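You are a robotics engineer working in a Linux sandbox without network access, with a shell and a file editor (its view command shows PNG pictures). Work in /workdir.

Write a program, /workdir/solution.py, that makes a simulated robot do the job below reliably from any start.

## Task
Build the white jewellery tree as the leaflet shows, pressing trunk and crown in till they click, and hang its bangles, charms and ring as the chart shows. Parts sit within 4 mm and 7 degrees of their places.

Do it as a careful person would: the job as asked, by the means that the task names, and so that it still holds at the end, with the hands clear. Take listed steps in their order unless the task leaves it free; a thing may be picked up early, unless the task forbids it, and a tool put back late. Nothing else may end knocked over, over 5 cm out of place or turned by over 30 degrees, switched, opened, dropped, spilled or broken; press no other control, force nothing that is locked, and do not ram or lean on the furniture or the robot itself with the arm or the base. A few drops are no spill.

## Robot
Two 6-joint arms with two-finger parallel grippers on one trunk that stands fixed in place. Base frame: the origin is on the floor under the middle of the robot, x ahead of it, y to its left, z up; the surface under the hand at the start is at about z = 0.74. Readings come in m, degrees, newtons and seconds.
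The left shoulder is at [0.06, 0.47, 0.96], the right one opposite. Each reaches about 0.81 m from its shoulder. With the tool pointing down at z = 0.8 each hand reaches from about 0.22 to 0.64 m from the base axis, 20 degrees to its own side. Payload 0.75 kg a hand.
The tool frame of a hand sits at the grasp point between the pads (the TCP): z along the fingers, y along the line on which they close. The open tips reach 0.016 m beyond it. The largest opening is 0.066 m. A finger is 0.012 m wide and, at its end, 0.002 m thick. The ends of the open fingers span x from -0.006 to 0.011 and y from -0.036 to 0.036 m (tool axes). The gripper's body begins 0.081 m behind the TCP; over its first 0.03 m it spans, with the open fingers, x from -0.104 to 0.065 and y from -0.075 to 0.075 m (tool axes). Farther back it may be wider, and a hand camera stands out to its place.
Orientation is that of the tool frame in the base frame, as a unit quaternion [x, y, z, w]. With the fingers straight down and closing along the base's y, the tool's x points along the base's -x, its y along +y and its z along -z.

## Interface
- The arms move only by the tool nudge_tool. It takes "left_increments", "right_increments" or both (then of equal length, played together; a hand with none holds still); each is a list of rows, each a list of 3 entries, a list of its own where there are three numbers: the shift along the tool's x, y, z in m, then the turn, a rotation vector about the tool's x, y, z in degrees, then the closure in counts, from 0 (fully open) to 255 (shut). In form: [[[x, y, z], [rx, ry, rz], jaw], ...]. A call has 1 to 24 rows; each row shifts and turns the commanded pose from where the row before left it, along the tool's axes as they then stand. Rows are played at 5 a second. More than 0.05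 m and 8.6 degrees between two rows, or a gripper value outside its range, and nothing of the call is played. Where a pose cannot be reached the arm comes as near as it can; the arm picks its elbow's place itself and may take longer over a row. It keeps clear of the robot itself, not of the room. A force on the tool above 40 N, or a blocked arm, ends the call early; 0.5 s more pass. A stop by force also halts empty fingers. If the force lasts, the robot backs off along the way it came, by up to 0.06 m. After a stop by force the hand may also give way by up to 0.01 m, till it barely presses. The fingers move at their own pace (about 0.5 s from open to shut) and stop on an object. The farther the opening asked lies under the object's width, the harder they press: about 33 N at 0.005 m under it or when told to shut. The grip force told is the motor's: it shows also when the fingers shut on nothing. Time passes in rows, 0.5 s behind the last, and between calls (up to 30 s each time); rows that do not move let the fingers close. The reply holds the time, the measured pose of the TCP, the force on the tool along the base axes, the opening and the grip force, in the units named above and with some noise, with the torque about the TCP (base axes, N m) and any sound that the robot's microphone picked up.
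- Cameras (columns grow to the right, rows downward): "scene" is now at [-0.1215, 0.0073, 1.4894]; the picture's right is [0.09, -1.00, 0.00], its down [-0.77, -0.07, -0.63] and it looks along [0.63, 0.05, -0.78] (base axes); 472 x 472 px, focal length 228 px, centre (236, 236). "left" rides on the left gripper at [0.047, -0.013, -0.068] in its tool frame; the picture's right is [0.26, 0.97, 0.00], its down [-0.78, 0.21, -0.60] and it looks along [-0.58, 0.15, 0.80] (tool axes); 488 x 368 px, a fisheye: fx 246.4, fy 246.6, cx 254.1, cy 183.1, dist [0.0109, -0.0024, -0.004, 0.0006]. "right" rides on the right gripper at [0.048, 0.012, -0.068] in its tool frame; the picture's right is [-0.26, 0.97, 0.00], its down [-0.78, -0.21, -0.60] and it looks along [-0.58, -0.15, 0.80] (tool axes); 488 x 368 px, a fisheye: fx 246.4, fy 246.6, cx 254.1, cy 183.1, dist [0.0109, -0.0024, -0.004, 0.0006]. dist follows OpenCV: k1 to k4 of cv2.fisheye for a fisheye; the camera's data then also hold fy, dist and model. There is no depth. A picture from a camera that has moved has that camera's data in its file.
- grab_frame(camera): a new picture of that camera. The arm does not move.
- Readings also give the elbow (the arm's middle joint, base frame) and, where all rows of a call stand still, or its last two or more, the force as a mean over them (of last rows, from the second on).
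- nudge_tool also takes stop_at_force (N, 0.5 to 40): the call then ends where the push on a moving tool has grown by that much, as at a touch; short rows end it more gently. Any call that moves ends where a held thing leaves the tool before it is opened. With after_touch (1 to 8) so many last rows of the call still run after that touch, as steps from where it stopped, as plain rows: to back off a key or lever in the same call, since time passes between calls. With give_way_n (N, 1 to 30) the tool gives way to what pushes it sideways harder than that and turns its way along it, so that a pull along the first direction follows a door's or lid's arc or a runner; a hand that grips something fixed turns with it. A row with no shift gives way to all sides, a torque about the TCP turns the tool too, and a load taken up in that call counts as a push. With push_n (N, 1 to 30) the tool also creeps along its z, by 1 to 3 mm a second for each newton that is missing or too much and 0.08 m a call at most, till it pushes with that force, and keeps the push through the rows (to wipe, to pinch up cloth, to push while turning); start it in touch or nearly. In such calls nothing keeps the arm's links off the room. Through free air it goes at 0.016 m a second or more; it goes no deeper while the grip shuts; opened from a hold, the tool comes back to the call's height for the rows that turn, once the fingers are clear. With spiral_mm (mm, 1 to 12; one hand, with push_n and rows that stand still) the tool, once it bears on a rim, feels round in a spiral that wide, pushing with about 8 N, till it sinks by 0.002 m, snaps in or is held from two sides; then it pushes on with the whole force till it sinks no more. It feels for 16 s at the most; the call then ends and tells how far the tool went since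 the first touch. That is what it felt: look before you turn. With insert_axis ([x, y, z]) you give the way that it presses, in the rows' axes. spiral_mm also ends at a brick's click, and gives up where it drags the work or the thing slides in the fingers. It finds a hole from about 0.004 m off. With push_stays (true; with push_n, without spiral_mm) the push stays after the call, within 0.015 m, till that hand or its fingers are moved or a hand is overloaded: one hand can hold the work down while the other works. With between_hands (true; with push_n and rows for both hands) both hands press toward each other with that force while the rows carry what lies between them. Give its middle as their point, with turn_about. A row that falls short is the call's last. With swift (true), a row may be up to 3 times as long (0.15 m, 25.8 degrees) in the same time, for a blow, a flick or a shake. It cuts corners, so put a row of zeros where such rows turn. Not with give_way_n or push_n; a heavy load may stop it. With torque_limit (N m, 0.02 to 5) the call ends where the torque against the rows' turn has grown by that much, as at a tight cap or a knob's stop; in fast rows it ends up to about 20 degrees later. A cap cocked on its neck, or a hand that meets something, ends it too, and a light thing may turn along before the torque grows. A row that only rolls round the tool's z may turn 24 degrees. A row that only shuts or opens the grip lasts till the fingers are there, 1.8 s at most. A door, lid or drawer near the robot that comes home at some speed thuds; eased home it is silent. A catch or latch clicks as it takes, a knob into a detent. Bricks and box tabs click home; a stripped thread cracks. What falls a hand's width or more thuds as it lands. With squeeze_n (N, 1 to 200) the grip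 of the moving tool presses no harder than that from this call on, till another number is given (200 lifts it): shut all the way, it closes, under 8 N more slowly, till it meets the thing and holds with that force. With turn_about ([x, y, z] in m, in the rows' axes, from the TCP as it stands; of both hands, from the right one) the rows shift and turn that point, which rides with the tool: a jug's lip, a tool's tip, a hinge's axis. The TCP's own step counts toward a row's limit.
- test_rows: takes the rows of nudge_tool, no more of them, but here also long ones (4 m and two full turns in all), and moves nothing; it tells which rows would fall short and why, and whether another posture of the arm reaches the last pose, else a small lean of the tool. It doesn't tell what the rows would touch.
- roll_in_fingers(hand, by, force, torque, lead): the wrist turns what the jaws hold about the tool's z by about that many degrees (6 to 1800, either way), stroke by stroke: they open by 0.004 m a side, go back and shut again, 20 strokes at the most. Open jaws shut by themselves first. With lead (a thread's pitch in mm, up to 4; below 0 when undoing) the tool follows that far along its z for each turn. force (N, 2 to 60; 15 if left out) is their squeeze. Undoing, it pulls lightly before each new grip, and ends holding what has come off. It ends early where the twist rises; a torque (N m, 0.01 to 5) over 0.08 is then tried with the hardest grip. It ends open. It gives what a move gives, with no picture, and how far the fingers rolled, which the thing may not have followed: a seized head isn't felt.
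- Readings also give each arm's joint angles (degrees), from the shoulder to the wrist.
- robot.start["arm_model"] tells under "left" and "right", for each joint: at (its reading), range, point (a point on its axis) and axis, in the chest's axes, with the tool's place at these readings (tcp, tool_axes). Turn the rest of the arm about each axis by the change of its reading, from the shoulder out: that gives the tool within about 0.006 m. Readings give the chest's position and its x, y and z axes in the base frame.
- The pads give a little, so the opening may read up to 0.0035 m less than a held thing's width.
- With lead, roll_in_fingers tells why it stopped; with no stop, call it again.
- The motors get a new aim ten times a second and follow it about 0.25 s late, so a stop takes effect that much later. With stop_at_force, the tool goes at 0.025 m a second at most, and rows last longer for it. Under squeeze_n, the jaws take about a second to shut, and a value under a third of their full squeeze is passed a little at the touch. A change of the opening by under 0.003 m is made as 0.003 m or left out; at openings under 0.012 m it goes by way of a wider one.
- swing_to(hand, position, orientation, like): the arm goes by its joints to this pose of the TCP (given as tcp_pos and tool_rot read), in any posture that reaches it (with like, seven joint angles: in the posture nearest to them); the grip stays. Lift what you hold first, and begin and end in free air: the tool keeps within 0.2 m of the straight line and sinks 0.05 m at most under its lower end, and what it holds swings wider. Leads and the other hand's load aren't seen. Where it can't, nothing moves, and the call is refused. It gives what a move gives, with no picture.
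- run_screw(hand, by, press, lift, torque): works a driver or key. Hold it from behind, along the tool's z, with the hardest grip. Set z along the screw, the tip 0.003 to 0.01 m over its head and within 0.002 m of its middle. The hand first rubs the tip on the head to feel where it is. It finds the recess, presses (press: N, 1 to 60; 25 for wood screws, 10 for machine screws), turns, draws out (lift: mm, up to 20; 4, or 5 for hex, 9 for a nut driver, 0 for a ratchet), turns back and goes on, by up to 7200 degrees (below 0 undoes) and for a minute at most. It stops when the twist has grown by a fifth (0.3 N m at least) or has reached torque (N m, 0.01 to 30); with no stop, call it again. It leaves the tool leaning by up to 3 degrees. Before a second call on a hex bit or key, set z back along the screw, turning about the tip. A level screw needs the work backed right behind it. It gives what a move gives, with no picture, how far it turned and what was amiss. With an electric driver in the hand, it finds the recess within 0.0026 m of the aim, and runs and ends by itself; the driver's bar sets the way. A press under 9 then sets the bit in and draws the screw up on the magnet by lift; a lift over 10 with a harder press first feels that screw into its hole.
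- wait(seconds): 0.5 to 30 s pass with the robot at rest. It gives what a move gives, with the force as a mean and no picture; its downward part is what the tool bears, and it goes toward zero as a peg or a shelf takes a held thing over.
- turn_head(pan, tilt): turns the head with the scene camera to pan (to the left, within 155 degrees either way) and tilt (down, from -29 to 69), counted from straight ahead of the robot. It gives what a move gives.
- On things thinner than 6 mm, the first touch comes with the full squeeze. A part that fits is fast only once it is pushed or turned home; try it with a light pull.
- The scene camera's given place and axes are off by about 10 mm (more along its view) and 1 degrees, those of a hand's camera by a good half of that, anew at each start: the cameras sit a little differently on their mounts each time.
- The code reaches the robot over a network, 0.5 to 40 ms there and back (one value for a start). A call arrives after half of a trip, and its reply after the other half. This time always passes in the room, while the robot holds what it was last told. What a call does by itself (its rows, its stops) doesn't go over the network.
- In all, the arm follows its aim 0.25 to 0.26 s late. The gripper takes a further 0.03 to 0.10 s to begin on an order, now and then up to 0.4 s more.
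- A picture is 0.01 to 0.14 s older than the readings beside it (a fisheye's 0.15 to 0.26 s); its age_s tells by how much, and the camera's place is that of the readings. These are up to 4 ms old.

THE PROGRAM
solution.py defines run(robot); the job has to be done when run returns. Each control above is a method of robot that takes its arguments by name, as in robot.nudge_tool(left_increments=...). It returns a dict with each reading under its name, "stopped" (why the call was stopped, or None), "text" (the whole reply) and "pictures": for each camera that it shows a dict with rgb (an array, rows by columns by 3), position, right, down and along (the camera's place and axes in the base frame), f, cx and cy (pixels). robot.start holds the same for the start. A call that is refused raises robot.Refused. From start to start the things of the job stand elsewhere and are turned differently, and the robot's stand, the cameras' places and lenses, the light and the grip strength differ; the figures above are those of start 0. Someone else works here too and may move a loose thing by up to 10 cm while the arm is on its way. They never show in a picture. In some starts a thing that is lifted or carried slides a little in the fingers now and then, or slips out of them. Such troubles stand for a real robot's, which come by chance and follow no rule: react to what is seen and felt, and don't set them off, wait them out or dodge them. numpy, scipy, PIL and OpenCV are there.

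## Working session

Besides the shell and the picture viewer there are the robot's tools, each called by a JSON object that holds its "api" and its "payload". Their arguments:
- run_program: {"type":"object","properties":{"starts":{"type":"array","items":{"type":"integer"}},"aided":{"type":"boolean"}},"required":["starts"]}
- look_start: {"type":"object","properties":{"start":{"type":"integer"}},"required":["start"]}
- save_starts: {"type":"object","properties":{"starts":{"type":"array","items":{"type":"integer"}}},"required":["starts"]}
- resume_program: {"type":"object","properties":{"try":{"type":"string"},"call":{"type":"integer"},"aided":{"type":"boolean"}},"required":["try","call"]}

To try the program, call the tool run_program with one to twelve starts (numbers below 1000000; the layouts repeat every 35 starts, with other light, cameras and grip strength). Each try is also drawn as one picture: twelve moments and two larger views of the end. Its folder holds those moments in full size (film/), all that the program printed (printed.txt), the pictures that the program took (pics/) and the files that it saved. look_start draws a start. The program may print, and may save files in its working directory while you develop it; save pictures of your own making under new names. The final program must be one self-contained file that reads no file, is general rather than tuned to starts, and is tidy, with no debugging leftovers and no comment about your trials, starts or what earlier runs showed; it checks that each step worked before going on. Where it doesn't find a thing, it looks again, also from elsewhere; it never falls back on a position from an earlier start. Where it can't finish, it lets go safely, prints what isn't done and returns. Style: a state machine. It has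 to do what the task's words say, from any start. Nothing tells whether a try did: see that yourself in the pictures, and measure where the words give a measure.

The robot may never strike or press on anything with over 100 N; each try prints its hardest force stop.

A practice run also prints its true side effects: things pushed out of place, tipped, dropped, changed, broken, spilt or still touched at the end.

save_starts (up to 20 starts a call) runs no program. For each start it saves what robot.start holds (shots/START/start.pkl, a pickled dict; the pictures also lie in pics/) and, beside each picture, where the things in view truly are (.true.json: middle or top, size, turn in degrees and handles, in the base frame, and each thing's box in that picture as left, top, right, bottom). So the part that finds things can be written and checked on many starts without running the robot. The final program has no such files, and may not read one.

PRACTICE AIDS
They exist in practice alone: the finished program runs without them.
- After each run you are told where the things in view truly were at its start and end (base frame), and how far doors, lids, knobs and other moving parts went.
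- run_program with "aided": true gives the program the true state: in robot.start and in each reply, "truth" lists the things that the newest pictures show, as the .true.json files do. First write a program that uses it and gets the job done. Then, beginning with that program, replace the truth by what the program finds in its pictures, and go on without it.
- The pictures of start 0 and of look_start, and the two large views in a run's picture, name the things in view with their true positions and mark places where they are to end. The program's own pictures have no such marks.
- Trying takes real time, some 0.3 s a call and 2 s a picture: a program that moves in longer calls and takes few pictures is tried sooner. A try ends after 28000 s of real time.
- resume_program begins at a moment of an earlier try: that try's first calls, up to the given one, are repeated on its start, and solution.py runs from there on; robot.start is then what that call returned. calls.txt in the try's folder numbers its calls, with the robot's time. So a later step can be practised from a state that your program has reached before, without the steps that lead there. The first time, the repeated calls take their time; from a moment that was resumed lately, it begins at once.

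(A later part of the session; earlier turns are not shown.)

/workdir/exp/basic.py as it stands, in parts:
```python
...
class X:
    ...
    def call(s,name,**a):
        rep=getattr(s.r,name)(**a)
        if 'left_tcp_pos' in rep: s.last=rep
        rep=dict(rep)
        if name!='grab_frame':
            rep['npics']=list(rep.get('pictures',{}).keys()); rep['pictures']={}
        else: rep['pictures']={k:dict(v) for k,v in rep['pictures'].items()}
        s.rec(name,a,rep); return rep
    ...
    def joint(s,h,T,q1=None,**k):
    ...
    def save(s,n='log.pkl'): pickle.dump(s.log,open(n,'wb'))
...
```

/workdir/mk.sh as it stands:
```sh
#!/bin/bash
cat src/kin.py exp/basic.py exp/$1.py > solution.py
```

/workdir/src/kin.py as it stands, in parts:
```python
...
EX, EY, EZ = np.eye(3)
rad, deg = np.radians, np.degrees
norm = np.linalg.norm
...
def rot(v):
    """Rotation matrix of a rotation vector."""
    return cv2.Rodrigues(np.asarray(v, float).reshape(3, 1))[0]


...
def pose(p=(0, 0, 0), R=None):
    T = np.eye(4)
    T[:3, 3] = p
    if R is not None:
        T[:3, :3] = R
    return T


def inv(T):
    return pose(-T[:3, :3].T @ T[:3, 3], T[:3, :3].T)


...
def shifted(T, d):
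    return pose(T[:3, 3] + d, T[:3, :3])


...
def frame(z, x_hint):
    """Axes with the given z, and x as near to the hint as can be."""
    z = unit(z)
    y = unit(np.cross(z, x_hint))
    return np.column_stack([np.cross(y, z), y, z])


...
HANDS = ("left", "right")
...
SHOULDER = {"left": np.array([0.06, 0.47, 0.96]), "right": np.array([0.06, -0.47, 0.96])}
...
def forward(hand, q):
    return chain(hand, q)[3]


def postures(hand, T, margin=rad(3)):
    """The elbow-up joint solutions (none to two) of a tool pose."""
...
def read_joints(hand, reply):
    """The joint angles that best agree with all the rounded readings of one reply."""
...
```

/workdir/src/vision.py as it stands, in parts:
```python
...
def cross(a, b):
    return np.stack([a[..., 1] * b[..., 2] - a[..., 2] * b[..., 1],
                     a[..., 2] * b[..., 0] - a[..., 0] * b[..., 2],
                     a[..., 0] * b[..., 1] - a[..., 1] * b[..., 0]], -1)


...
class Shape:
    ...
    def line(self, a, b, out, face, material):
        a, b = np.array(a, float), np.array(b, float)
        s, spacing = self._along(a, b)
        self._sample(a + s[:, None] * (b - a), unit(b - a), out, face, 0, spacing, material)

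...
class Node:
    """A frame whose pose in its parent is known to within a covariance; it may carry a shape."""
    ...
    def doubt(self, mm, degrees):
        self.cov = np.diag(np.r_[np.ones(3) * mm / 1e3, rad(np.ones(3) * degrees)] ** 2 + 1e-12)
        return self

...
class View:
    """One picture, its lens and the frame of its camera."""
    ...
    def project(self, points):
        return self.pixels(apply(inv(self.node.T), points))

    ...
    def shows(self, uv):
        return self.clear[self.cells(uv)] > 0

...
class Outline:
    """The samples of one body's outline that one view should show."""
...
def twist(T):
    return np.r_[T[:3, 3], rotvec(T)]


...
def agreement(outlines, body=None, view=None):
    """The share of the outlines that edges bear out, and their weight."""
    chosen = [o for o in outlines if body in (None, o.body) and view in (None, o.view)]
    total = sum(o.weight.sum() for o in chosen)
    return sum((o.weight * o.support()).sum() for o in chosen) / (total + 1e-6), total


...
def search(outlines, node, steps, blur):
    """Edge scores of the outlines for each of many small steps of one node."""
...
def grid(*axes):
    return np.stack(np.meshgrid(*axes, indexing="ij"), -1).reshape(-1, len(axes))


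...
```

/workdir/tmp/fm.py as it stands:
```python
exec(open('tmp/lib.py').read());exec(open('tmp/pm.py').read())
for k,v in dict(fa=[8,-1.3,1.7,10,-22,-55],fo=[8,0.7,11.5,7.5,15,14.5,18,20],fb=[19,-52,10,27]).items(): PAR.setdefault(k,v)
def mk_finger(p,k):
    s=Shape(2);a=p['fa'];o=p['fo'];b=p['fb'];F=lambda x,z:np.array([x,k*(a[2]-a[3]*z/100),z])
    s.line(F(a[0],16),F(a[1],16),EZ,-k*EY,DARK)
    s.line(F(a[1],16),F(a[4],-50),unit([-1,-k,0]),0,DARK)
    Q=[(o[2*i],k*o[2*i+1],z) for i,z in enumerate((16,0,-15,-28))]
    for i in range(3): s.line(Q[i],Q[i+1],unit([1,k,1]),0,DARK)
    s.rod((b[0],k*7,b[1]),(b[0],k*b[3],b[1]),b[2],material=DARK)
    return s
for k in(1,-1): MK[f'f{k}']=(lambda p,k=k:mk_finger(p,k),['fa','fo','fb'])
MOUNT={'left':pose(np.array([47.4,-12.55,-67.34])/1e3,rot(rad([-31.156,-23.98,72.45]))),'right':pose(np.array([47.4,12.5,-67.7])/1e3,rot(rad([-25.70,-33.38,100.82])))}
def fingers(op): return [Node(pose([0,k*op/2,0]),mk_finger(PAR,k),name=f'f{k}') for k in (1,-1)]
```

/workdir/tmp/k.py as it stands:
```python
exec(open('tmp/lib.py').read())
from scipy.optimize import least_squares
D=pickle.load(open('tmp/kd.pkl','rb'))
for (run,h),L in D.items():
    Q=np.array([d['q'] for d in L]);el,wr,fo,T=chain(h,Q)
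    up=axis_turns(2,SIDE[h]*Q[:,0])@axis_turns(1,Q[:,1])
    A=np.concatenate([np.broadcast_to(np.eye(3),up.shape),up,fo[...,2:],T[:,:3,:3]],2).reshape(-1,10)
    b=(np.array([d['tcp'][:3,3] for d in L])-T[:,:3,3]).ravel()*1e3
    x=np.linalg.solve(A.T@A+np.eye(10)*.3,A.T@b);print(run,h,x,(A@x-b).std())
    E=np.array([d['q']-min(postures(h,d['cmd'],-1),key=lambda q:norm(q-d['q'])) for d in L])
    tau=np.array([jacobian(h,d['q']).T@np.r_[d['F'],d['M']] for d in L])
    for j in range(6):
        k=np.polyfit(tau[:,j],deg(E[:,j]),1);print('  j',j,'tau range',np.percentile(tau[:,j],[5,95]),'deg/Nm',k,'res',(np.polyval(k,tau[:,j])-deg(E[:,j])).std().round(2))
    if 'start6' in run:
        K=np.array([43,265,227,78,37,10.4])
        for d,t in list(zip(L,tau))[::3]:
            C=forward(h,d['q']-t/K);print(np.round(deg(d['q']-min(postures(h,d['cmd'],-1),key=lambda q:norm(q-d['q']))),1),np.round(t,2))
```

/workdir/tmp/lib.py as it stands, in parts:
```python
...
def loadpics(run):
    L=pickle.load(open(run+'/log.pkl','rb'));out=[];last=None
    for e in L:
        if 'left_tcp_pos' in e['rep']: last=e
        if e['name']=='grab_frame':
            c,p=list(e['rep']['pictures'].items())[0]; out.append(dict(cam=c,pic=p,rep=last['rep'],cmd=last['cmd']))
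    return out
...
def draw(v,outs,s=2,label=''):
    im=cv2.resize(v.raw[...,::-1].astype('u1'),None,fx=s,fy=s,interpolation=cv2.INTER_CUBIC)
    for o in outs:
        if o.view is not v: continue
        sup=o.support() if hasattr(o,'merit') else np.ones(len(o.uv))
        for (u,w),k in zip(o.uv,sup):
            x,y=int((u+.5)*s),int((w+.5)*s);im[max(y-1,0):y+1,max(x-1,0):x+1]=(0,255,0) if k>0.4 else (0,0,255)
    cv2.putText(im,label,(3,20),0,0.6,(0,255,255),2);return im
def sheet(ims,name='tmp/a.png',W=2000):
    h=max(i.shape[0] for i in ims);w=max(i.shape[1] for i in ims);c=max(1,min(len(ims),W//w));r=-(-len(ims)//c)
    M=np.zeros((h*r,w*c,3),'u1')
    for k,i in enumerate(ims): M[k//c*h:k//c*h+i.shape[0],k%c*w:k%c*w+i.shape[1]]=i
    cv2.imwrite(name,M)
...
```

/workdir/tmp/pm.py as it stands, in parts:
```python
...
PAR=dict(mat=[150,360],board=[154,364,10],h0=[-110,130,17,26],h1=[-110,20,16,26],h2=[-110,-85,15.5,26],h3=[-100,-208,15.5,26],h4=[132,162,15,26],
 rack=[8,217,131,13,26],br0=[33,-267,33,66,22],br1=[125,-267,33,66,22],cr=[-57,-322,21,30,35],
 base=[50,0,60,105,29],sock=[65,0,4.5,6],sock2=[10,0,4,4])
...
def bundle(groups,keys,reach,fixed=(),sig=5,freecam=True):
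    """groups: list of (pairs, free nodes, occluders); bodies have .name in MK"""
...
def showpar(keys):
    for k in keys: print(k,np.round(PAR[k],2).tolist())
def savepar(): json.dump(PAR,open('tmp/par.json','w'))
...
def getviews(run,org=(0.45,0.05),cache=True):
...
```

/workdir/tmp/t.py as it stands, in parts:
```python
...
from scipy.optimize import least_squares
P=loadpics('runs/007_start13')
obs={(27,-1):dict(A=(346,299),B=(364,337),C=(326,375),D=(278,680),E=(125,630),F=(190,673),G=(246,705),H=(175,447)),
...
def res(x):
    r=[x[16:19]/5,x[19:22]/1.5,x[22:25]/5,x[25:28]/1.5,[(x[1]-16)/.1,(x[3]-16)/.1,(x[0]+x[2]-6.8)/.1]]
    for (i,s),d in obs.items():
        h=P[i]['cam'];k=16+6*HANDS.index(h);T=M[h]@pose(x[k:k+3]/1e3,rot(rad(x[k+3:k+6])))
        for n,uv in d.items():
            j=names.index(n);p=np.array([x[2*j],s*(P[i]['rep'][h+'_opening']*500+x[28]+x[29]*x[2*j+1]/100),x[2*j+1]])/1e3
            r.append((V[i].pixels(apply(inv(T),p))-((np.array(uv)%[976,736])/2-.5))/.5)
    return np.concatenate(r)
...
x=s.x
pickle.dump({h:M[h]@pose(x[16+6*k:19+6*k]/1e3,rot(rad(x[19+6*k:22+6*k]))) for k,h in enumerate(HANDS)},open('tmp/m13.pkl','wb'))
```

View /workdir/tmp/a.png

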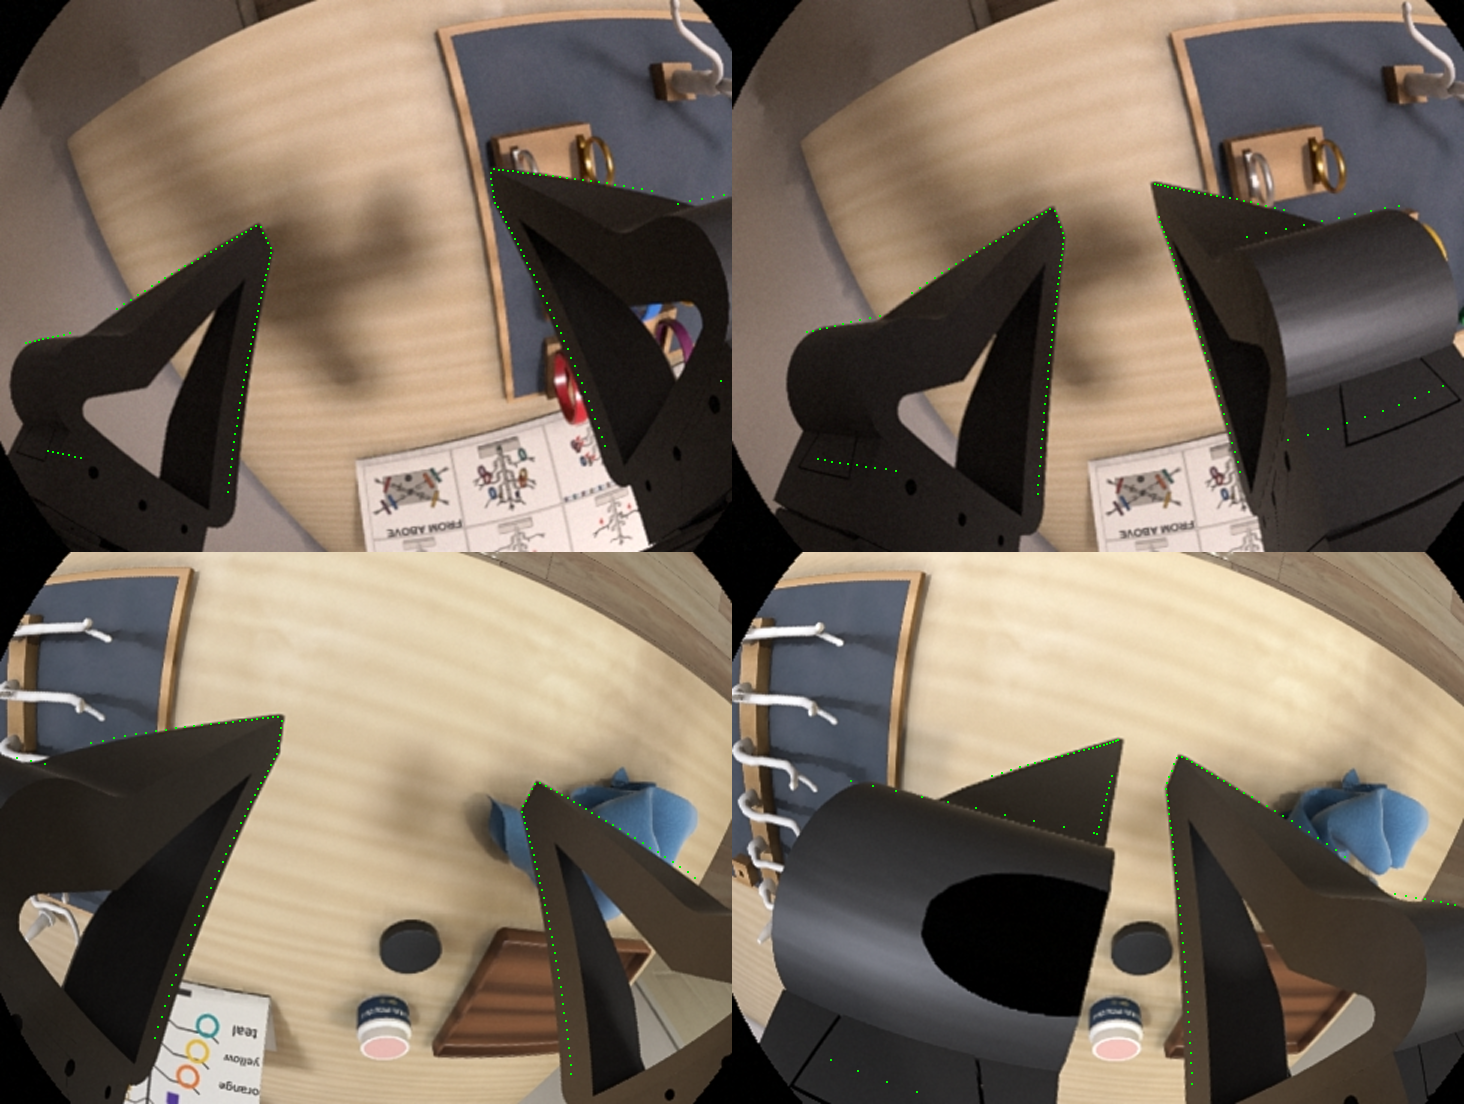

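```bash
cd /workdir; python3 - <<'E'
s=open('tmp/fm.py').read()
s=s.replace("""    s.rod((b[0],k*7,b[1]),(b[0],k*b[3],b[1]),b[2],material=DARK)
""","""    s.rod((b[0],k*7,b[1]),(b[0],k*b[3],b[1]),b[2],material=None)
    n=len(s.samples);s.rod((b[0],k*19,b[1]),(b[0],k*25,b[1]),b[2],material=DARK);m=len(s.samples)
    s.samples=np.delete(s.samples,[i for i in range(n,m) if s.samples[i,12]*k<0],0)
    t=rad(np.arange(30,110,15));C=[np.array([b[0]+b[2]*np.sin(u),k*b[3],b[1]+b[2]*np.cos(u)]) for u in t]
    for i in range(len(C)-1): s.line(C[i],C[i+1],k*EY,0,DARK)
""").replace("-22,-55]","-22.5,-55]")
open('tmp/fm.py','w').write(s)
E
cat > tmp/t2.py <<'E'
exec(open('tmp/fm.py').read())
M=pickle.load(open('tmp/m13.pkl','rb'));G=[]
def coarse(views,cam):
    pairs=[(v,b) for v in views for b in v.B];T0=cam.local.copy();best=None
    outs=[Outline(v,b,v.B) for v,b in pairs];a=np.arange(-15,15.1,1.5)/1e3;steps=grid(a,a,a,[0],[0],[0]);sc=search(outs,cam,steps,6)
    s=steps[sc.argmax()];cam.local=T0@pose(s[:3])
for run in ('007_start13','007_start9'):
    P=loadpics('runs/'+run)
    for h in HANDS:
        ids=[i for i,p in enumerate(P) if p['cam']==h and 0.02<p['rep'][h+'_opening']<0.06];ids=[ids[0]-1]+ids
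        cam=Node(MOUNT[h]).doubt(6,1);vs=[]
        for i in ids:
            v=View(P[i]['pic'],cam);v.B=fingers(P[i]['rep'][h+'_opening']);vs.append(v)
        coarse(vs,cam)
        pairs=[(v,b) for v in vs for b in v.B];G.append((pairs,[cam],[]));cam.h=h
        o,_=fit(pairs,[cam],[],(16,8,4));print(run,h,agreement(o),twist(inv(MOUNT[h])@cam.local)*np.repeat([1e3,57.3],3))
for r in (8,6,6,4,4,4,3,3,3,2.5,2.5,2.5,2.5): bundle(G,['fa','fo','fb'],r,fixed=[('fa',0),('fa',5)],sig=1)
showpar(['fa','fo','fb']);savepar();ims=[]
for pairs,(cam,),_ in G:
    o,c=fit(pairs,[cam],[],(2.5,));print(agreement(o),twist(inv(MOUNT[cam.h])@cam.local)*np.repeat([1e3,57.3],3),np.sqrt(np.diag(c))*np.repeat([1e3,57.3],3))
    ims+=[draw(pairs[0][0],o,1),draw(pairs[-1][0],o,1)]
sheet(ims)
from scipy.optimize import least_squares
D=pickle.load(open('tmp/kd.pkl','rb'));print(list(D.values())[0][0].keys(),D.keys())
E
python3 tmp/t2.py
```

```text
007_start13 left (np.float64(0.4882469532533396), np.float64(489.8491383994867)) [-6.215  1.258  0.429 -1.786 -0.652 -0.573]
007_start13 right (np.float64(0.7348033039349019), np.float64(509.9665239754489)) [ 0.756  3.924 -9.461 -1.162  0.288 -0.147]
007_start9 left (np.float64(0.6489748425728055), np.float64(516.8987873625322)) [-1.635 -0.473 -5.079 -1.572  0.238 -0.782]
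007_start9 right (np.float64(0.7656985558662561), np.float64(510.2261777291591)) [ -4.328  -2.429 -10.913  -1.548   0.508  -0.031]
reach 8 [0.651 0.754] 1.9915068262264406
reach 6 [0.64  0.594] 2.837763138346374
reach 6 [0.684 0.564] 0.9733295501154804
reach 4 [0.708 0.437] 2.0988992212682427
reach 4 [0.72  0.361] 0.7667726856360877
reach 4 [0.73  0.356] 0.9290714586616557
reach 3 [0.732 0.302] 0.5222992109656435
reach 3 [0.73 0.3 ] 0.2862467197246733
reach 3 [0.729 0.303] 0.09616486512027315
reach 2.5 [0.728 0.277] 0.0915986738504271
reach 2.5 [0.73  0.276] 0.048111755004773826
reach 2.5 [0.729 0.275] 0.05286254650132977
reach 2.5 [0.73  0.275] 0.04804311161208459
fa [8.0, -0.26, 1.52, 10.32, -24.54, -55.0]
fo [9.56, 1.87, 12.81, 8.84, 15.68, 15.71, 18.16, 21.63]
fb [16.44, -49.48, 11.77, 26.53]
(np.float64(0.5446751693286059), np.float64(501.1466046219508)) [-6.267  1.212  3.531  0.047 -0.313 -0.16 ] [0.102 0.053 0.068 0.045 0.07  0.031]
(np.float64(0.8015525722729776), np.float64(527.4093012747348)) [ 1.084  3.908 -6.354  0.414 -0.081 -0.443] [0.121 0.057 0.071 0.044 0.075 0.026]
(np.float64(0.7423835022843532), np.float64(530.1143679489718)) [-1.662 -0.542 -2.092  0.056  0.479 -0.439] [0.122 0.049 0.062 0.042 0.077 0.028]
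(np.float64(0.8336101805649216), np.float64(527.5957674121398)) [-3.947 -2.494 -7.692  0.     0.137 -0.309] [0.149 0.053 0.061 0.046 0.087 0.03 ]
dict_keys(['T', 'told', 'cov', 'ag', 'q', 'tcp', 'cmd', 'F', 'M']) dict_keys([('runs/005_start6', 'left'), ('runs/005_start6', 'right'), ('runs/005_start41', 'left'), ('runs/005_start41', 'right')])
```

View /workdir/tmp/a.png

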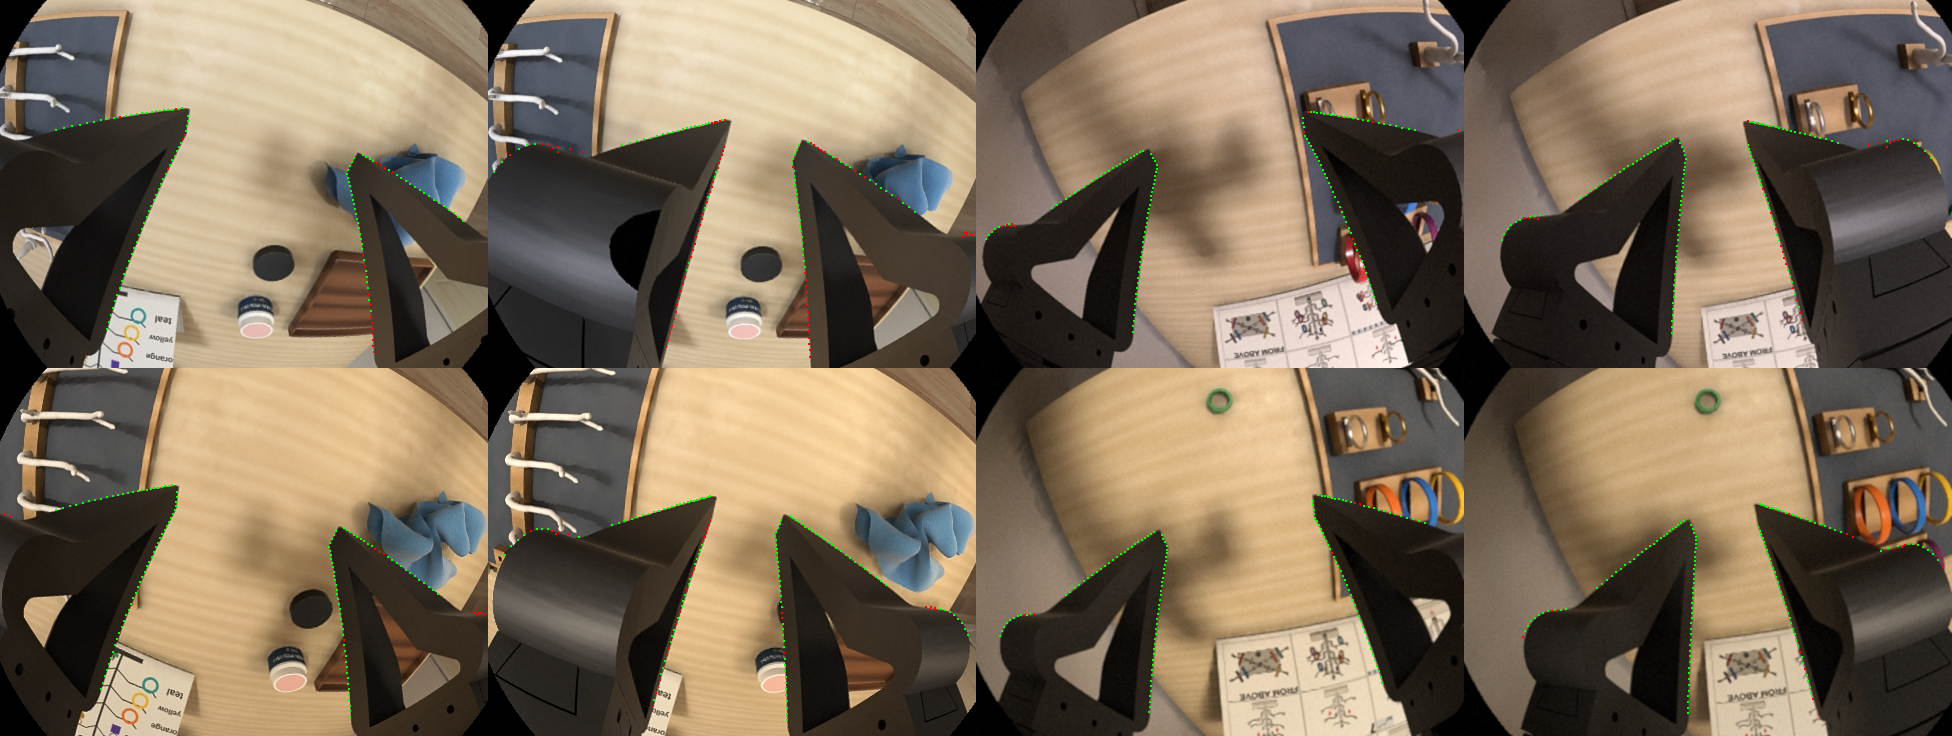

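```bash
cd /workdir; cat > tmp/t2.py <<'E'
exec(open('tmp/fm.py').read())
from scipy.optimize import least_squares
D=pickle.load(open('tmp/kd.pkl','rb'));U=np.repeat([1e3,57.3],3)
ex=lambda x:pose(x[:3],rot(x[3:]))
for (run,h),L in D.items():
    P=[p for p in loadpics(run) if p['cam']==h and p['rep'][h+'_opening']>0.02][::4]
    cam=Node(MOUNT[h]).doubt(6,.6);vs=[]
    for p in P:
        v=View(p['pic'],cam);v.B=fingers(p['rep'][h+'_opening']);vs.append(v)
    pairs=[(v,b) for v in vs for b in v.B]
    outs=[Outline(v,b,v.B) for v,b in pairs[:6]];a=np.arange(-15,15.1,1.5)/1e3;steps=grid(a,a,a,[0],[0],[0]);sc=search(outs,cam,steps,6)
    cam.local=cam.local@pose(steps[sc.argmax()][:3]);o,_=fit(pairs,[cam],[],(16,8,4,2.5,2.5))
    L=[d for d in L if d['ag']>0.5];S=pose(SHOULDER[h])
    def res(x):
        r=[x[:3]/.02,x[3:6]/.01,x[6:12]/.04,x[12:15]/.01,x[15:17]/.02,x[17:]/1e-4]
        for d in L:
            T=S@ex(x[:6])@inv(S)@forward(h,d['q']+x[6:12])@ex(x[12:18])@cam.local
            C=d['cov']+np.diag((np.repeat([.3,.07],3)/U)**2)
            r.append(np.linalg.solve(np.linalg.cholesky(C),twist(inv(T)@d['T'])))
        return np.concatenate(r)
    s=least_squares(res,np.zeros(18),loss='soft_l1');sd=np.sqrt(np.diag(np.linalg.inv(s.jac.T@s.jac)))
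    print(run,h,round(agreement(o)[0],2),'mount',twist(inv(MOUNT[h])@cam.local)*U,'\n  extra',s.x[12:]*U,sd[12:]*U,'\n  dq',deg(s.x[6:12]),'base',s.x[:6]*U,s.fun.std())
E
python3 tmp/t2.py
```

```text
runs/005_start6 left 0.81 mount [-0.022  0.355 -1.902 -0.034  0.219  0.086] 
  extra [-0.996  0.304 -1.013  0.281 -0.107 -0.   ] [0.09  0.082 0.275 0.019 0.02  0.006] 
  dq [ 0.917  0.238 -0.491 -2.917 -0.073  2.602] base [-1.846 -2.059  0.146  0.203  0.113 -0.053] 0.866511571194373
runs/005_start6 right 0.84 mount [-0.092 -7.276 14.952 -0.197  0.025  0.655] 
  extra [-1.158  0.455 -0.895 -0.046 -0.064  0.   ] [0.129 0.099 0.307 0.023 0.022 0.006] 
  dq [-0.524  0.108 -0.383  1.807  0.386  2.704] base [-0.113 -1.91   0.107  0.19   0.21  -0.032] 0.7754038531296694
runs/005_start41 left 0.77 mount [ 8.495 -3.692 12.571  0.183  0.436 -0.082] 
  extra [-1.16   0.39  -0.645  0.334 -0.143 -0.   ] [0.091 0.08  0.261 0.018 0.02  0.006] 
  dq [ 0.935  0.262 -0.514 -2.933 -0.043  2.591] base [-1.801 -1.93  -0.011  0.168  0.073 -0.054] 1.01626174360669
runs/005_start41 right 0.68 mount [  3.208   0.937 -14.468   0.528   0.061   0.598] 
  extra [-1.025  0.488 -1.289 -0.029 -0.086  0.   ] [0.138 0.105 0.323 0.025 0.023 0.006] 
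  dq [-0.509  0.104 -0.399  1.851  0.403  2.75 ] base [-0.032 -2.06  -0.041  0.14   0.176 -0.031] 0.8584609049098839
```

```bash
cd /workdir; python3 tmp/k.py | grep -E "^runs|^  j" | head -14; cat exp/e3.py; python3 - <<'E'
exec(open('/workdir/tmp/lib.py').read())
L=pickle.load(open('runs/006_start6/log.pkl','rb'))
print(len(L))
import matplotlib
E
```

```text
runs/005_start6 left [-0.076 -0.223  0.133  0.054  0.082  0.05  -0.196 -0.078  0.014  0.111] 0.2544366139046273
  j 0 tau range [-0.972  0.789] deg/Nm [0.081 0.101] res 0.19
  j 1 tau range [-0.692  1.611] deg/Nm [-0.509  0.912] res 0.81
  j 2 tau range [-3.066  3.543] deg/Nm [ 0.083 -0.23 ] res 0.34
  j 3 tau range [-0.273  0.331] deg/Nm [ 0.065 -0.345] res 0.28
  j 4 tau range [-1.978  2.737] deg/Nm [-0.019  0.232] res 0.24
  j 5 tau range [-0.061  0.05 ] deg/Nm [5.94  0.146] res 0.35
runs/005_start6 right [-0.043  0.156  0.044 -0.024 -0.11  -0.104 -0.014 -0.103 -0.005 -0.133] 0.24031049292408543
  j 0 tau range [-1.06  1.29] deg/Nm [ 0.093 -0.165] res 0.26
  j 1 tau range [-0.519  2.014] deg/Nm [-0.542  0.27 ] res 0.99
  j 2 tau range [-3.282  3.961] deg/Nm [0.132 0.602] res 0.52
  j 3 tau range [-0.325  0.317] deg/Nm [0.659 0.304] res 0.41
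  j 4 tau range [-2.647  3.035] deg/Nm [-0.081 -0.148] res 0.36
  j 5 tau range [-0.053  0.064] deg/Nm [10.15  -0.161] res 0.42
import sys
def run(robot):
    x=X(robot);sys.stdout=open('out.txt','w');np.set_printoptions(suppress=True,linewidth=170,precision=2)
    for h in HANDS: x.cmd[h][:3,:3]=np.diag([-1.,1,-1])
    try:
        print(robot.test_rows(right_increments=[[[0,0,0],[0,0,0],0],[[-1,0,0],[0,0,0],0]]))
        h='right';x.joint('left',None,rad([-15,-20,95,0,80,0]))
        def go(qs,tag='',**k):
            r=x.line(h,[forward(h,q) for q in qs],**k);q=read_joints(h,r)
            print(tag,'pos',deg(q-q0),'err',deg(q-qs[-1]),r[h+'_contact_force'],r[h+'_ft_torque'])
        q0=postures(h,pose([0.5,0.0,0.95],frame([0.7,0.15,-0.7],EZ)))[0];print(deg(q0))
        x.joint(h,None,q0);go([q0]);go([q0],still=10)
        for j in range(6):
            for a in ([3,3.1,3.2,3.4,3.0,2.5,2,1.5,1,0.5,0,-0.1,-0.2,-0.3,-0.5,-3,0] if j in(1,2) else [3,3.1,3.2,3.0,2.8,2.5,2,1.9,1.8,-3,0]):
                go([q0+rad(a)*np.eye(6)[j]],f'j{j} {a}')
        go([q0],'wait',still=15)
        for s in (1,-1):
            go([q0+s*rad(3)*np.ones(6)]);go([q0+s*rad(a)*np.ones(6) for a in np.linspace(3,0,12)],'slow%d'%s)
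            go([q0+s*rad(3)*np.ones(6)]);go([q0],'fast%d'%s)
    finally: x.save();sys.stdout.flush()
93Traceback (most recent call last):
  File "<stdin>", line 4, in <module>
ModuleNotFoundError: No module named 'matplotlib'
```

```bash
cd /workdir; python3 - <<'E'
import re
for l in open('runs/006_start6/out.txt').read().split('\n')[1:]:
    m=re.match(r'(j(\d) \S+) pos \[(.*?)\] err \[(.*?)\]',l)
    if m:
        j=int(m[2]);print(m[1],m[3].split()[j],'e',m[4].split()[j],end=' | ')
    else: print('\n',l[:170])
E
tail -12 runs/006_start6/calls.txt | cut -c1-200
```

```text
 [  55.69   40.18   61.57  -40.41   49.51 -117.41]

  pos [ 0.1  -0.73 -0.33  0.59  0.84 -0.64] err [ 0.1  -0.73 -0.33  0.59  0.84 -0.64] [1.1, 2.5, 2.9] [-0.12, 0.13, -0.15]

  pos [ 0.1  -0.73 -0.17  0.5   0.84 -0.64] err [ 0.1  -0.73 -0.17  0.5   0.84 -0.64] [-0.1, 1.4, 3.1] [-0.07, 0.13, -0.16]
j0 3 2.83 e -0.17 | j0 3.1 2.86 e -0.24 | j0 3.2 3.12 e -0.08 | j0 3.0 3.13 e 0.13 | j0 2.8 3.12 e 0.32 | j0 2.5 2.74 e 0.24 | j0 2 2.26 e 0.26 | j0 1.9 2.2 e 0.3 | j0 1.8 1.97 e 0.17 | j0 -3 -2.71 e 0.29 | j0 0 0.05 e 0.05 | j1 3 1.9 e -1.1 | j1 3.1 2.02 e -1.08 | j1 3.2 2.28 e -0.92 | j1 3.4 2.6 e -0.8 | j1 3.0 2.72 e -0.28 | j1 2.5 2.72 e 0.22 | j1 2 2.72 e 0.72 | j1 1.5 2.71 e 1.21 | j1 1 2.71 e 1.71 | j1 0.5 2.6 e 2.1 | j1 0 1.88 e 1.88 | j1 -0.1 1.65 e 1.75 | j1 -0.2 1.6 e 1.8 | j1 -0.3 1.6 e 1.9 | j1 -0.5 1.6 e 2.1 | j1 -3 -0.96 e 2.04 | j1 0 -0.29 e -0.29 | j2 3 1.75 e -1.25 | j2 3.1 2.35 e -0.75 | j2 3.2 2.57 e -0.63 | j2 3.4 2.73 e -0.67 | j2 3.0 2.76 e -0.24 | j2 2.5 2.73 e 0.23 | j2 2 2.43 e 0.43 | j2 1.5 1.74 e 0.24 | j2 1 0.75 e -0.25 | j2 0.5 0.23 e -0.27 | j2 0 -0.55 e -0.55 | j2 -0.1 -0.63 e -0.53 | j2 -0.2 -0.68 e -0.48 | j2 -0.3 -0.92 e -0.62 | j2 -0.5 -1.27 e -0.77 | j2 -3 -3.37 e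 -0.37 | j2 0 -1.15 e -1.15 | j3 3 3.88 e 0.88 | j3 3.1 4. e 0.9 | j3 3.2 3.98 e 0.78 | j3 3.0 3.9 e 0.9 | j3 2.8 3.93 e 1.13 | j3 2.5 3.77 e 1.27 | j3 2 2.88 e 0.88 | j3 1.9 2.89 e 0.99 | j3 1.8 2.9 e 1.1 | j3 -3 -1.83 e 1.17 | j3 0 0.28 e 0.28 | j4 3 3.59 e 0.59 | j4 3.1 3.65 e 0.55 | j4 3.2 3.94 e 0.74 | j4 3.0 3.96 e 0.96 | j4 2.8 3.78 e 0.98 | j4 2.5 3.65 e 1.15 | j4 2 3.06 e 1.06 | j4 1.9 2.74 e 0.84 | j4 1.8 2.74 e 0.94 | j4 -3 -2.05 e 0.95 | j4 0 0.47 e 0.47 | j5 3 1.95 e -1.05 | j5 3.1 1.94 e -1.16 | j5 3.2 1.94 e -1.26 | j5 3.0 2. e -1. | j5 2.8 2.01 e -0.79 | j5 2.5 1.56 e -0.94 | j5 2 1.35 e -0.65 | j5 1.9 1.32 e -0.58 | j5 1.8 1.32 e -0.48 | j5 -3 -3.37 e -0.37 | j5 0 -0.55 e -0.55 | 
 wait pos [ 0.03  0.19 -0.19  0.24  0.64 -0.42] err [ 0.03  0.19 -0.19  0.24  0.64 -0.42] [1.6, 1.8, 1.4] [0.08, 0.0, 0.05]

  pos [2.9  2.07 3.02 3.06 3.19 2.47] err [-0.1  -0.93  0.02  0.06  0.19 -0.53] [0.7, 1.7, 2.5] [0.11, -0.11, 0.15]

 slow1 pos [ 0.14  2.04 -0.07  0.91  1.19 -0.97] err [ 0.14  2.04 -0.07  0.91  1.19 -0.97] [1.0, 1.8, -4.6] [-0.13, 0.12, -0.11]

  pos [2.69 2.31 1.97 3.38 3.78 1.68] err [-0.31 -0.69 -1.03  0.38  0.78 -1.32] [1.3, 2.0, 2.7] [0.08, -0.09, 0.12]

 fast1 pos [ 0.11  2.01 -0.47  1.21  1.92 -1.16] err [ 0.11  2.01 -0.47  1.21  1.92 -1.16] [0.0, 1.4, -4.5] [-0.1, 0.14, -0.18]

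  pos [-3.05 -1.82 -2.09 -1.59 -1.99 -4.16] err [-0.05  1.18  0.91  1.41  1.01 -1.16] [-0.2, 0.7, -3.3] [-0.14, 0.16, -0.14]

 slow-1 pos [-0.24 -0.43 -0.97  0.66  0.7  -0.98] err [-0.24 -0.43 -0.97  0.66  0.7  -0.98] [-0.3, -1.1, 1.5] [0.07, -0.14, 0.16]

  pos [-2.95 -0.78 -3.08 -1.55 -1.83 -4.09] err [ 0.05  2.22 -0.08  1.45  1.17 -1.09] [-0.3, 1.1, -4.6] [-0.08, 0.19, -0.18]

 fast-1 pos [-0.05 -0.5  -1.19  0.85  0.88 -1.38] err [-0.05 -0.5  -1.19  0.85  0.88 -1.38] [1.3, 1.7, 2.9] [0.08, -0.11, 0.14]

 
82 71.5 s nudge_tool
83 72.2 s nudge_tool
84 72.9 s nudge_tool
85 76.7 s nudge_tool
86 77.6 s nudge_tool
87 80.5 s nudge_tool
88 81.4 s nudge_tool
89 82.4 s nudge_tool
90 83.3 s nudge_tool
91 86.3 s nudge_tool
92 87.2 s nudge_tool
93 88.2 s nudge_tool
```

```bash
cd /workdir
cat > tmp/t.py <<'E'
exec(open('tmp/lib.py').read());exec(open('tmp/pm.py').read())
V=getviews('runs/005_start6',(.455,.05))+getviews('runs/007_start13',(.505,-.05))
n6=len([p for p in loadpics('runs/005_start6') if p['cam']!='scene'])
def crop(v,c,half,n=330):
    e=v.node.T[:3,3];R=frame(c-e,np.cross(c-e,EZ));a=np.linspace(-half,half,n);P=c+a[None,:,None]*R[:,0]+a[:,None,None]*R[:,1]
    return cv2.remap(v.raw,v.project(P).astype('f'),None,cv2.INTER_CUBIC)[...,::-1].copy()
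ims=[]
for c,half in (((-.062,-.32,.045),.055),((.028,-.3,.043),.06),((.178,.201,.03),.04)):
    L=[]
    for i,v in enumerate(V):
        if half==.04 and i<n6: continue
        w=np.array(c)+((.455,.05,.74) if i<n6 else (.505,-.05,.74))
        if v.shows(v.project(w)) and np.all(np.abs(v.project(w)-[244,184])<[220,160]): L.append((norm(w-v.node.T[:3,3]),i,w))
    L.sort(key=lambda t:t[0])
    for d,i,w in L[:6]:
        im=crop(V[i],w,half);cv2.putText(im,f'{i} {d:.2f}',(3,15),0,.5,(0,255,255));ims.append(im)
sheet(ims)
E
python3 tmp/t.py
```

```text
(no output)
```

View /workdir/tmp/a.png

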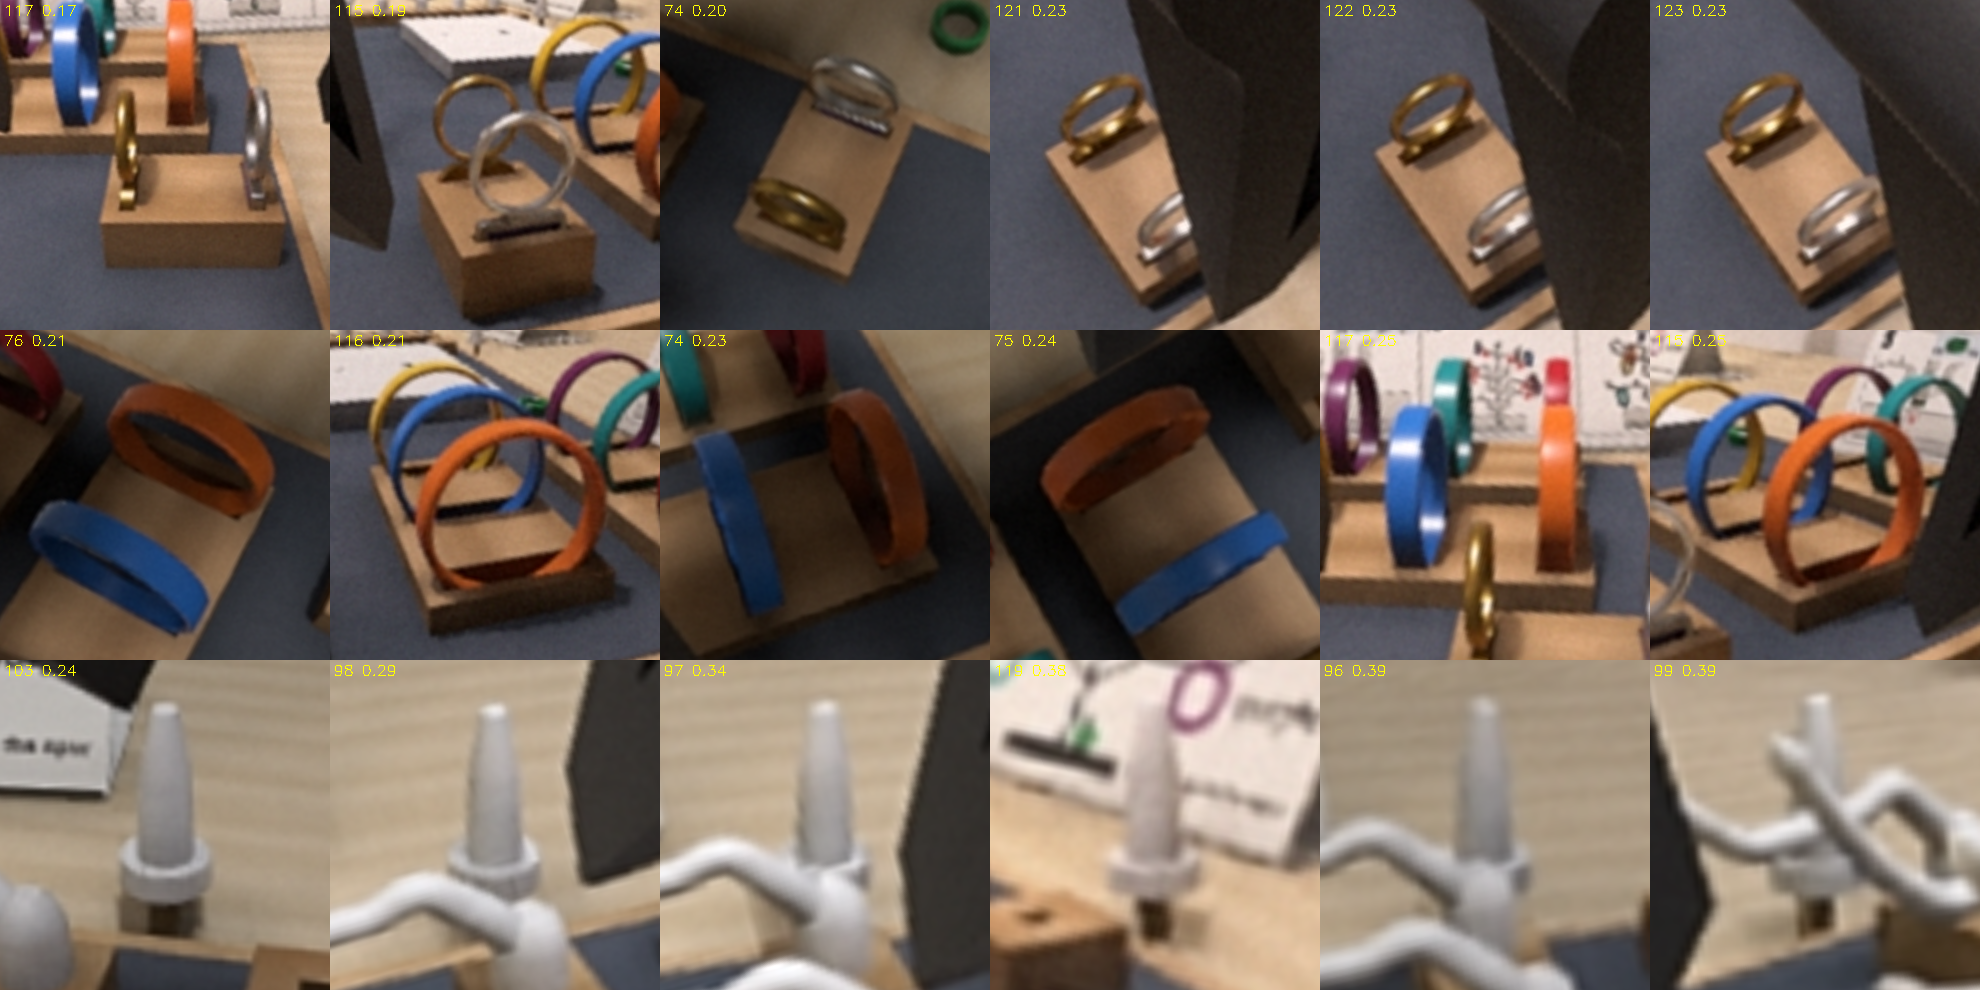

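```bash
cd /workdir; cat > exp/e5.py <<'E'
import sys
def aim(p,az,pitch):
    z=np.array([np.cos(rad(az))*np.cos(rad(pitch)),np.sin(rad(az))*np.cos(rad(pitch)),-np.sin(rad(pitch))])
    return pose(p,frame(z,-(EZ+[np.cos(rad(az)),np.sin(rad(az)),0])))
def run(robot):
    x=X(robot);sys.stdout=open('out.txt','w');np.set_printoptions(suppress=True,linewidth=170,precision=2)
    h='right'
    def show(tag,r,text=False):
        q=read_joints(h,r);c=min(postures(h,x.cmd[h],-1),key=lambda c:norm(c-q))
        print(tag,r['clock'],'p',np.round((forward(h,q)[:3,3]-T0[:3,3])*1e3,1),'e',deg(q-c),'F',r[h+'_contact_force'],r['stopped'] or '')
        if text: print('   ',{k:v for k,v in r.items() if not k.startswith(('left','right','chest','head','text','pic','npics','truth'))},r['text'].split('\n')[0][:300])
    def swing(T,tag):
        try: r=x.call('swing_to',hand=h,position=T[:3,3].tolist(),orientation=Rotation.from_matrix(T[:3,:3]).as_quat().tolist())
        except robot.Refused as e: print('refused',e);return
        x.cmd[h]=T.copy();show(tag,r)
    def go(d,tag,text=False,**k):
        r=x.line(h,[shifted(T0,np.array(d)/1e3)],**k);show(tag+str(d),r,text)
    try:
        x.joint('left',None,rad([-15,-20,95,0,80,0]));x.jaw[h]=255
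        T0=aim((.50,0.0,.81),35,45)
        x.joint(h,shifted(T0,[0,0,.12]));swing(shifted(T0,[0,0,.12]),'swing');
        for d in ((0,0,60),(0,0,62),(2,0,62),(2,2,62),(0,0,80),(0,0,40)): swing(shifted(T0,np.array(d)/1e3),'swing%s'%(d,))
        for d in ((0,0,80),(0,0,40),(30,0,40),(0,0,40),(0,30,40),(0,0,40),(0,0,0)): go(d,'free')
        for z in (-10,-20,-30,-40,-50,-60,-70): go((0,0,z),'press',still=2)
        for d in ((5,0,-70),(10,0,-70),(20,0,-70),(0,0,-70),(0,5,-70),(0,10,-70),(0,20,-70),(0,0,-70)): go(d,'side',still=1)
        go((0,0,0),'up')
        go((0,0,-80),'stop',True,stop_at_force=6,step=.005);x.cmd[h]=x.T(h);go((0,0,40),'up');swing(T0,'swing')
        r=x.call('nudge_tool',right_increments=[[[0,0,0],[0,0,0],255]]*20,push_n=10,insert_axis=(-T0[2,:3]).tolist());show('push',r,True)
        show('wait',x.call('wait',seconds=1));x.cmd[h]=x.T(h);go((0,0,40),'up');swing(shifted(T0,[0,0,-.01]),'swing')
        r=x.call('nudge_tool',right_increments=[[[0,0,0],[0,0,0],255]]*5,push_n=20,spiral_mm=4,insert_axis=(-T0[2,:3]).tolist());show('spiral',r,True);print(r['text'][-600:])
        show('wait',x.call('wait',seconds=1));x.cmd[h]=x.T(h);swing(x.T(h),'sync');go((0,0,40),'up');swing(T0,'swing')
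    finally: x.save();sys.stdout.flush()
E
./mk.sh e5
```

```text
(no output)
```

{"api": "run_program", "payload": {"starts": [6]}}

```text
start 6: the program ran to its end; ended at 62 s after 44 calls; force stops 0; side effects: none; picture: runs/008_start6/film.png
truly, at the start (base frame, m): long bough middle [0.341, 0.331, 0.789], turned 90.0 degrees; purple resin bangle middle [0.575, -0.165, 0.783], turned 0.0 degrees; long bough middle [0.388, 0.331, 0.789], turned 90.0 degrees; teal resin bangle middle [0.575, -0.217, 0.783], turned 0.0 degrees; medium bough middle [0.435, 0.322, 0.789], turned 90.0 degrees; red resin bangle middle [0.575, -0.269, 0.783], turned 0.0 degrees; medium bough middle [0.482, 0.322, 0.789], turned 90.0 degrees; yellow resin bangle middle [0.483, -0.165, 0.783], turned 0.0 degrees; short bough middle [0.528, 0.313, 0.79], turned 90.0 degrees; blue resin bangle middle [0.483, -0.217, 0.783], turned 0.0 degrees; short bough middle [0.575, 0.313, 0.79], turned 90.0 degrees; orange resin bangle middle [0.483, -0.269, 0.783], turned 0.0 degrees; heart hoop charm middle [0.393, -0.25, 0.781], turned 0.0 degrees; square hoop charm middle [0.393, -0.295, 0.781], turned 0.0 degrees; ring spur middle [0.405, 0.214, 0.781], turned 129.0 degrees; green resin ring middle [0.371, -0.367, 0.745], turned -152.0 degrees
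truly, at the end (base frame, m): long bough middle [0.341, 0.331, 0.789], turned 90.0 degrees; purple resin bangle middle [0.575, -0.165, 0.783], turned 0.0 degrees; long bough middle [0.388, 0.331, 0.789], turned 90.0 degrees; medium bough middle [0.435, 0.322, 0.789], turned 90.0 degrees; medium bough middle [0.482, 0.322, 0.789], turned 90.0 degrees; short bough middle [0.528, 0.313, 0.79], turned 90.0 degrees; blue resin bangle middle [0.483, -0.217, 0.783], turned 0.0 degrees; short bough middle [0.575, 0.313, 0.79], turned 90.0 degrees; orange resin bangle middle [0.483, -0.269, 0.783], turned 0.0 degrees; square hoop charm middle [0.393, -0.295, 0.781], turned 0.0 degrees; ring spur middle [0.405, 0.214, 0.781], turned 129.0 degrees; long trunk piece middle [0.34, 0.18, 0.804], turned -90.0 degrees; medium trunk piece middle [0.34, 0.07, 0.797], turned -90.0 degrees; short trunk piece middle [0.34, -0.035, 0.789], turned -90.0 degrees; tree crown middle [0.35, -0.155, 0.817], turned -90.0 degrees; white weighted foot middle [0.495, 0.05, 0.762], turned -90.0 degrees
```

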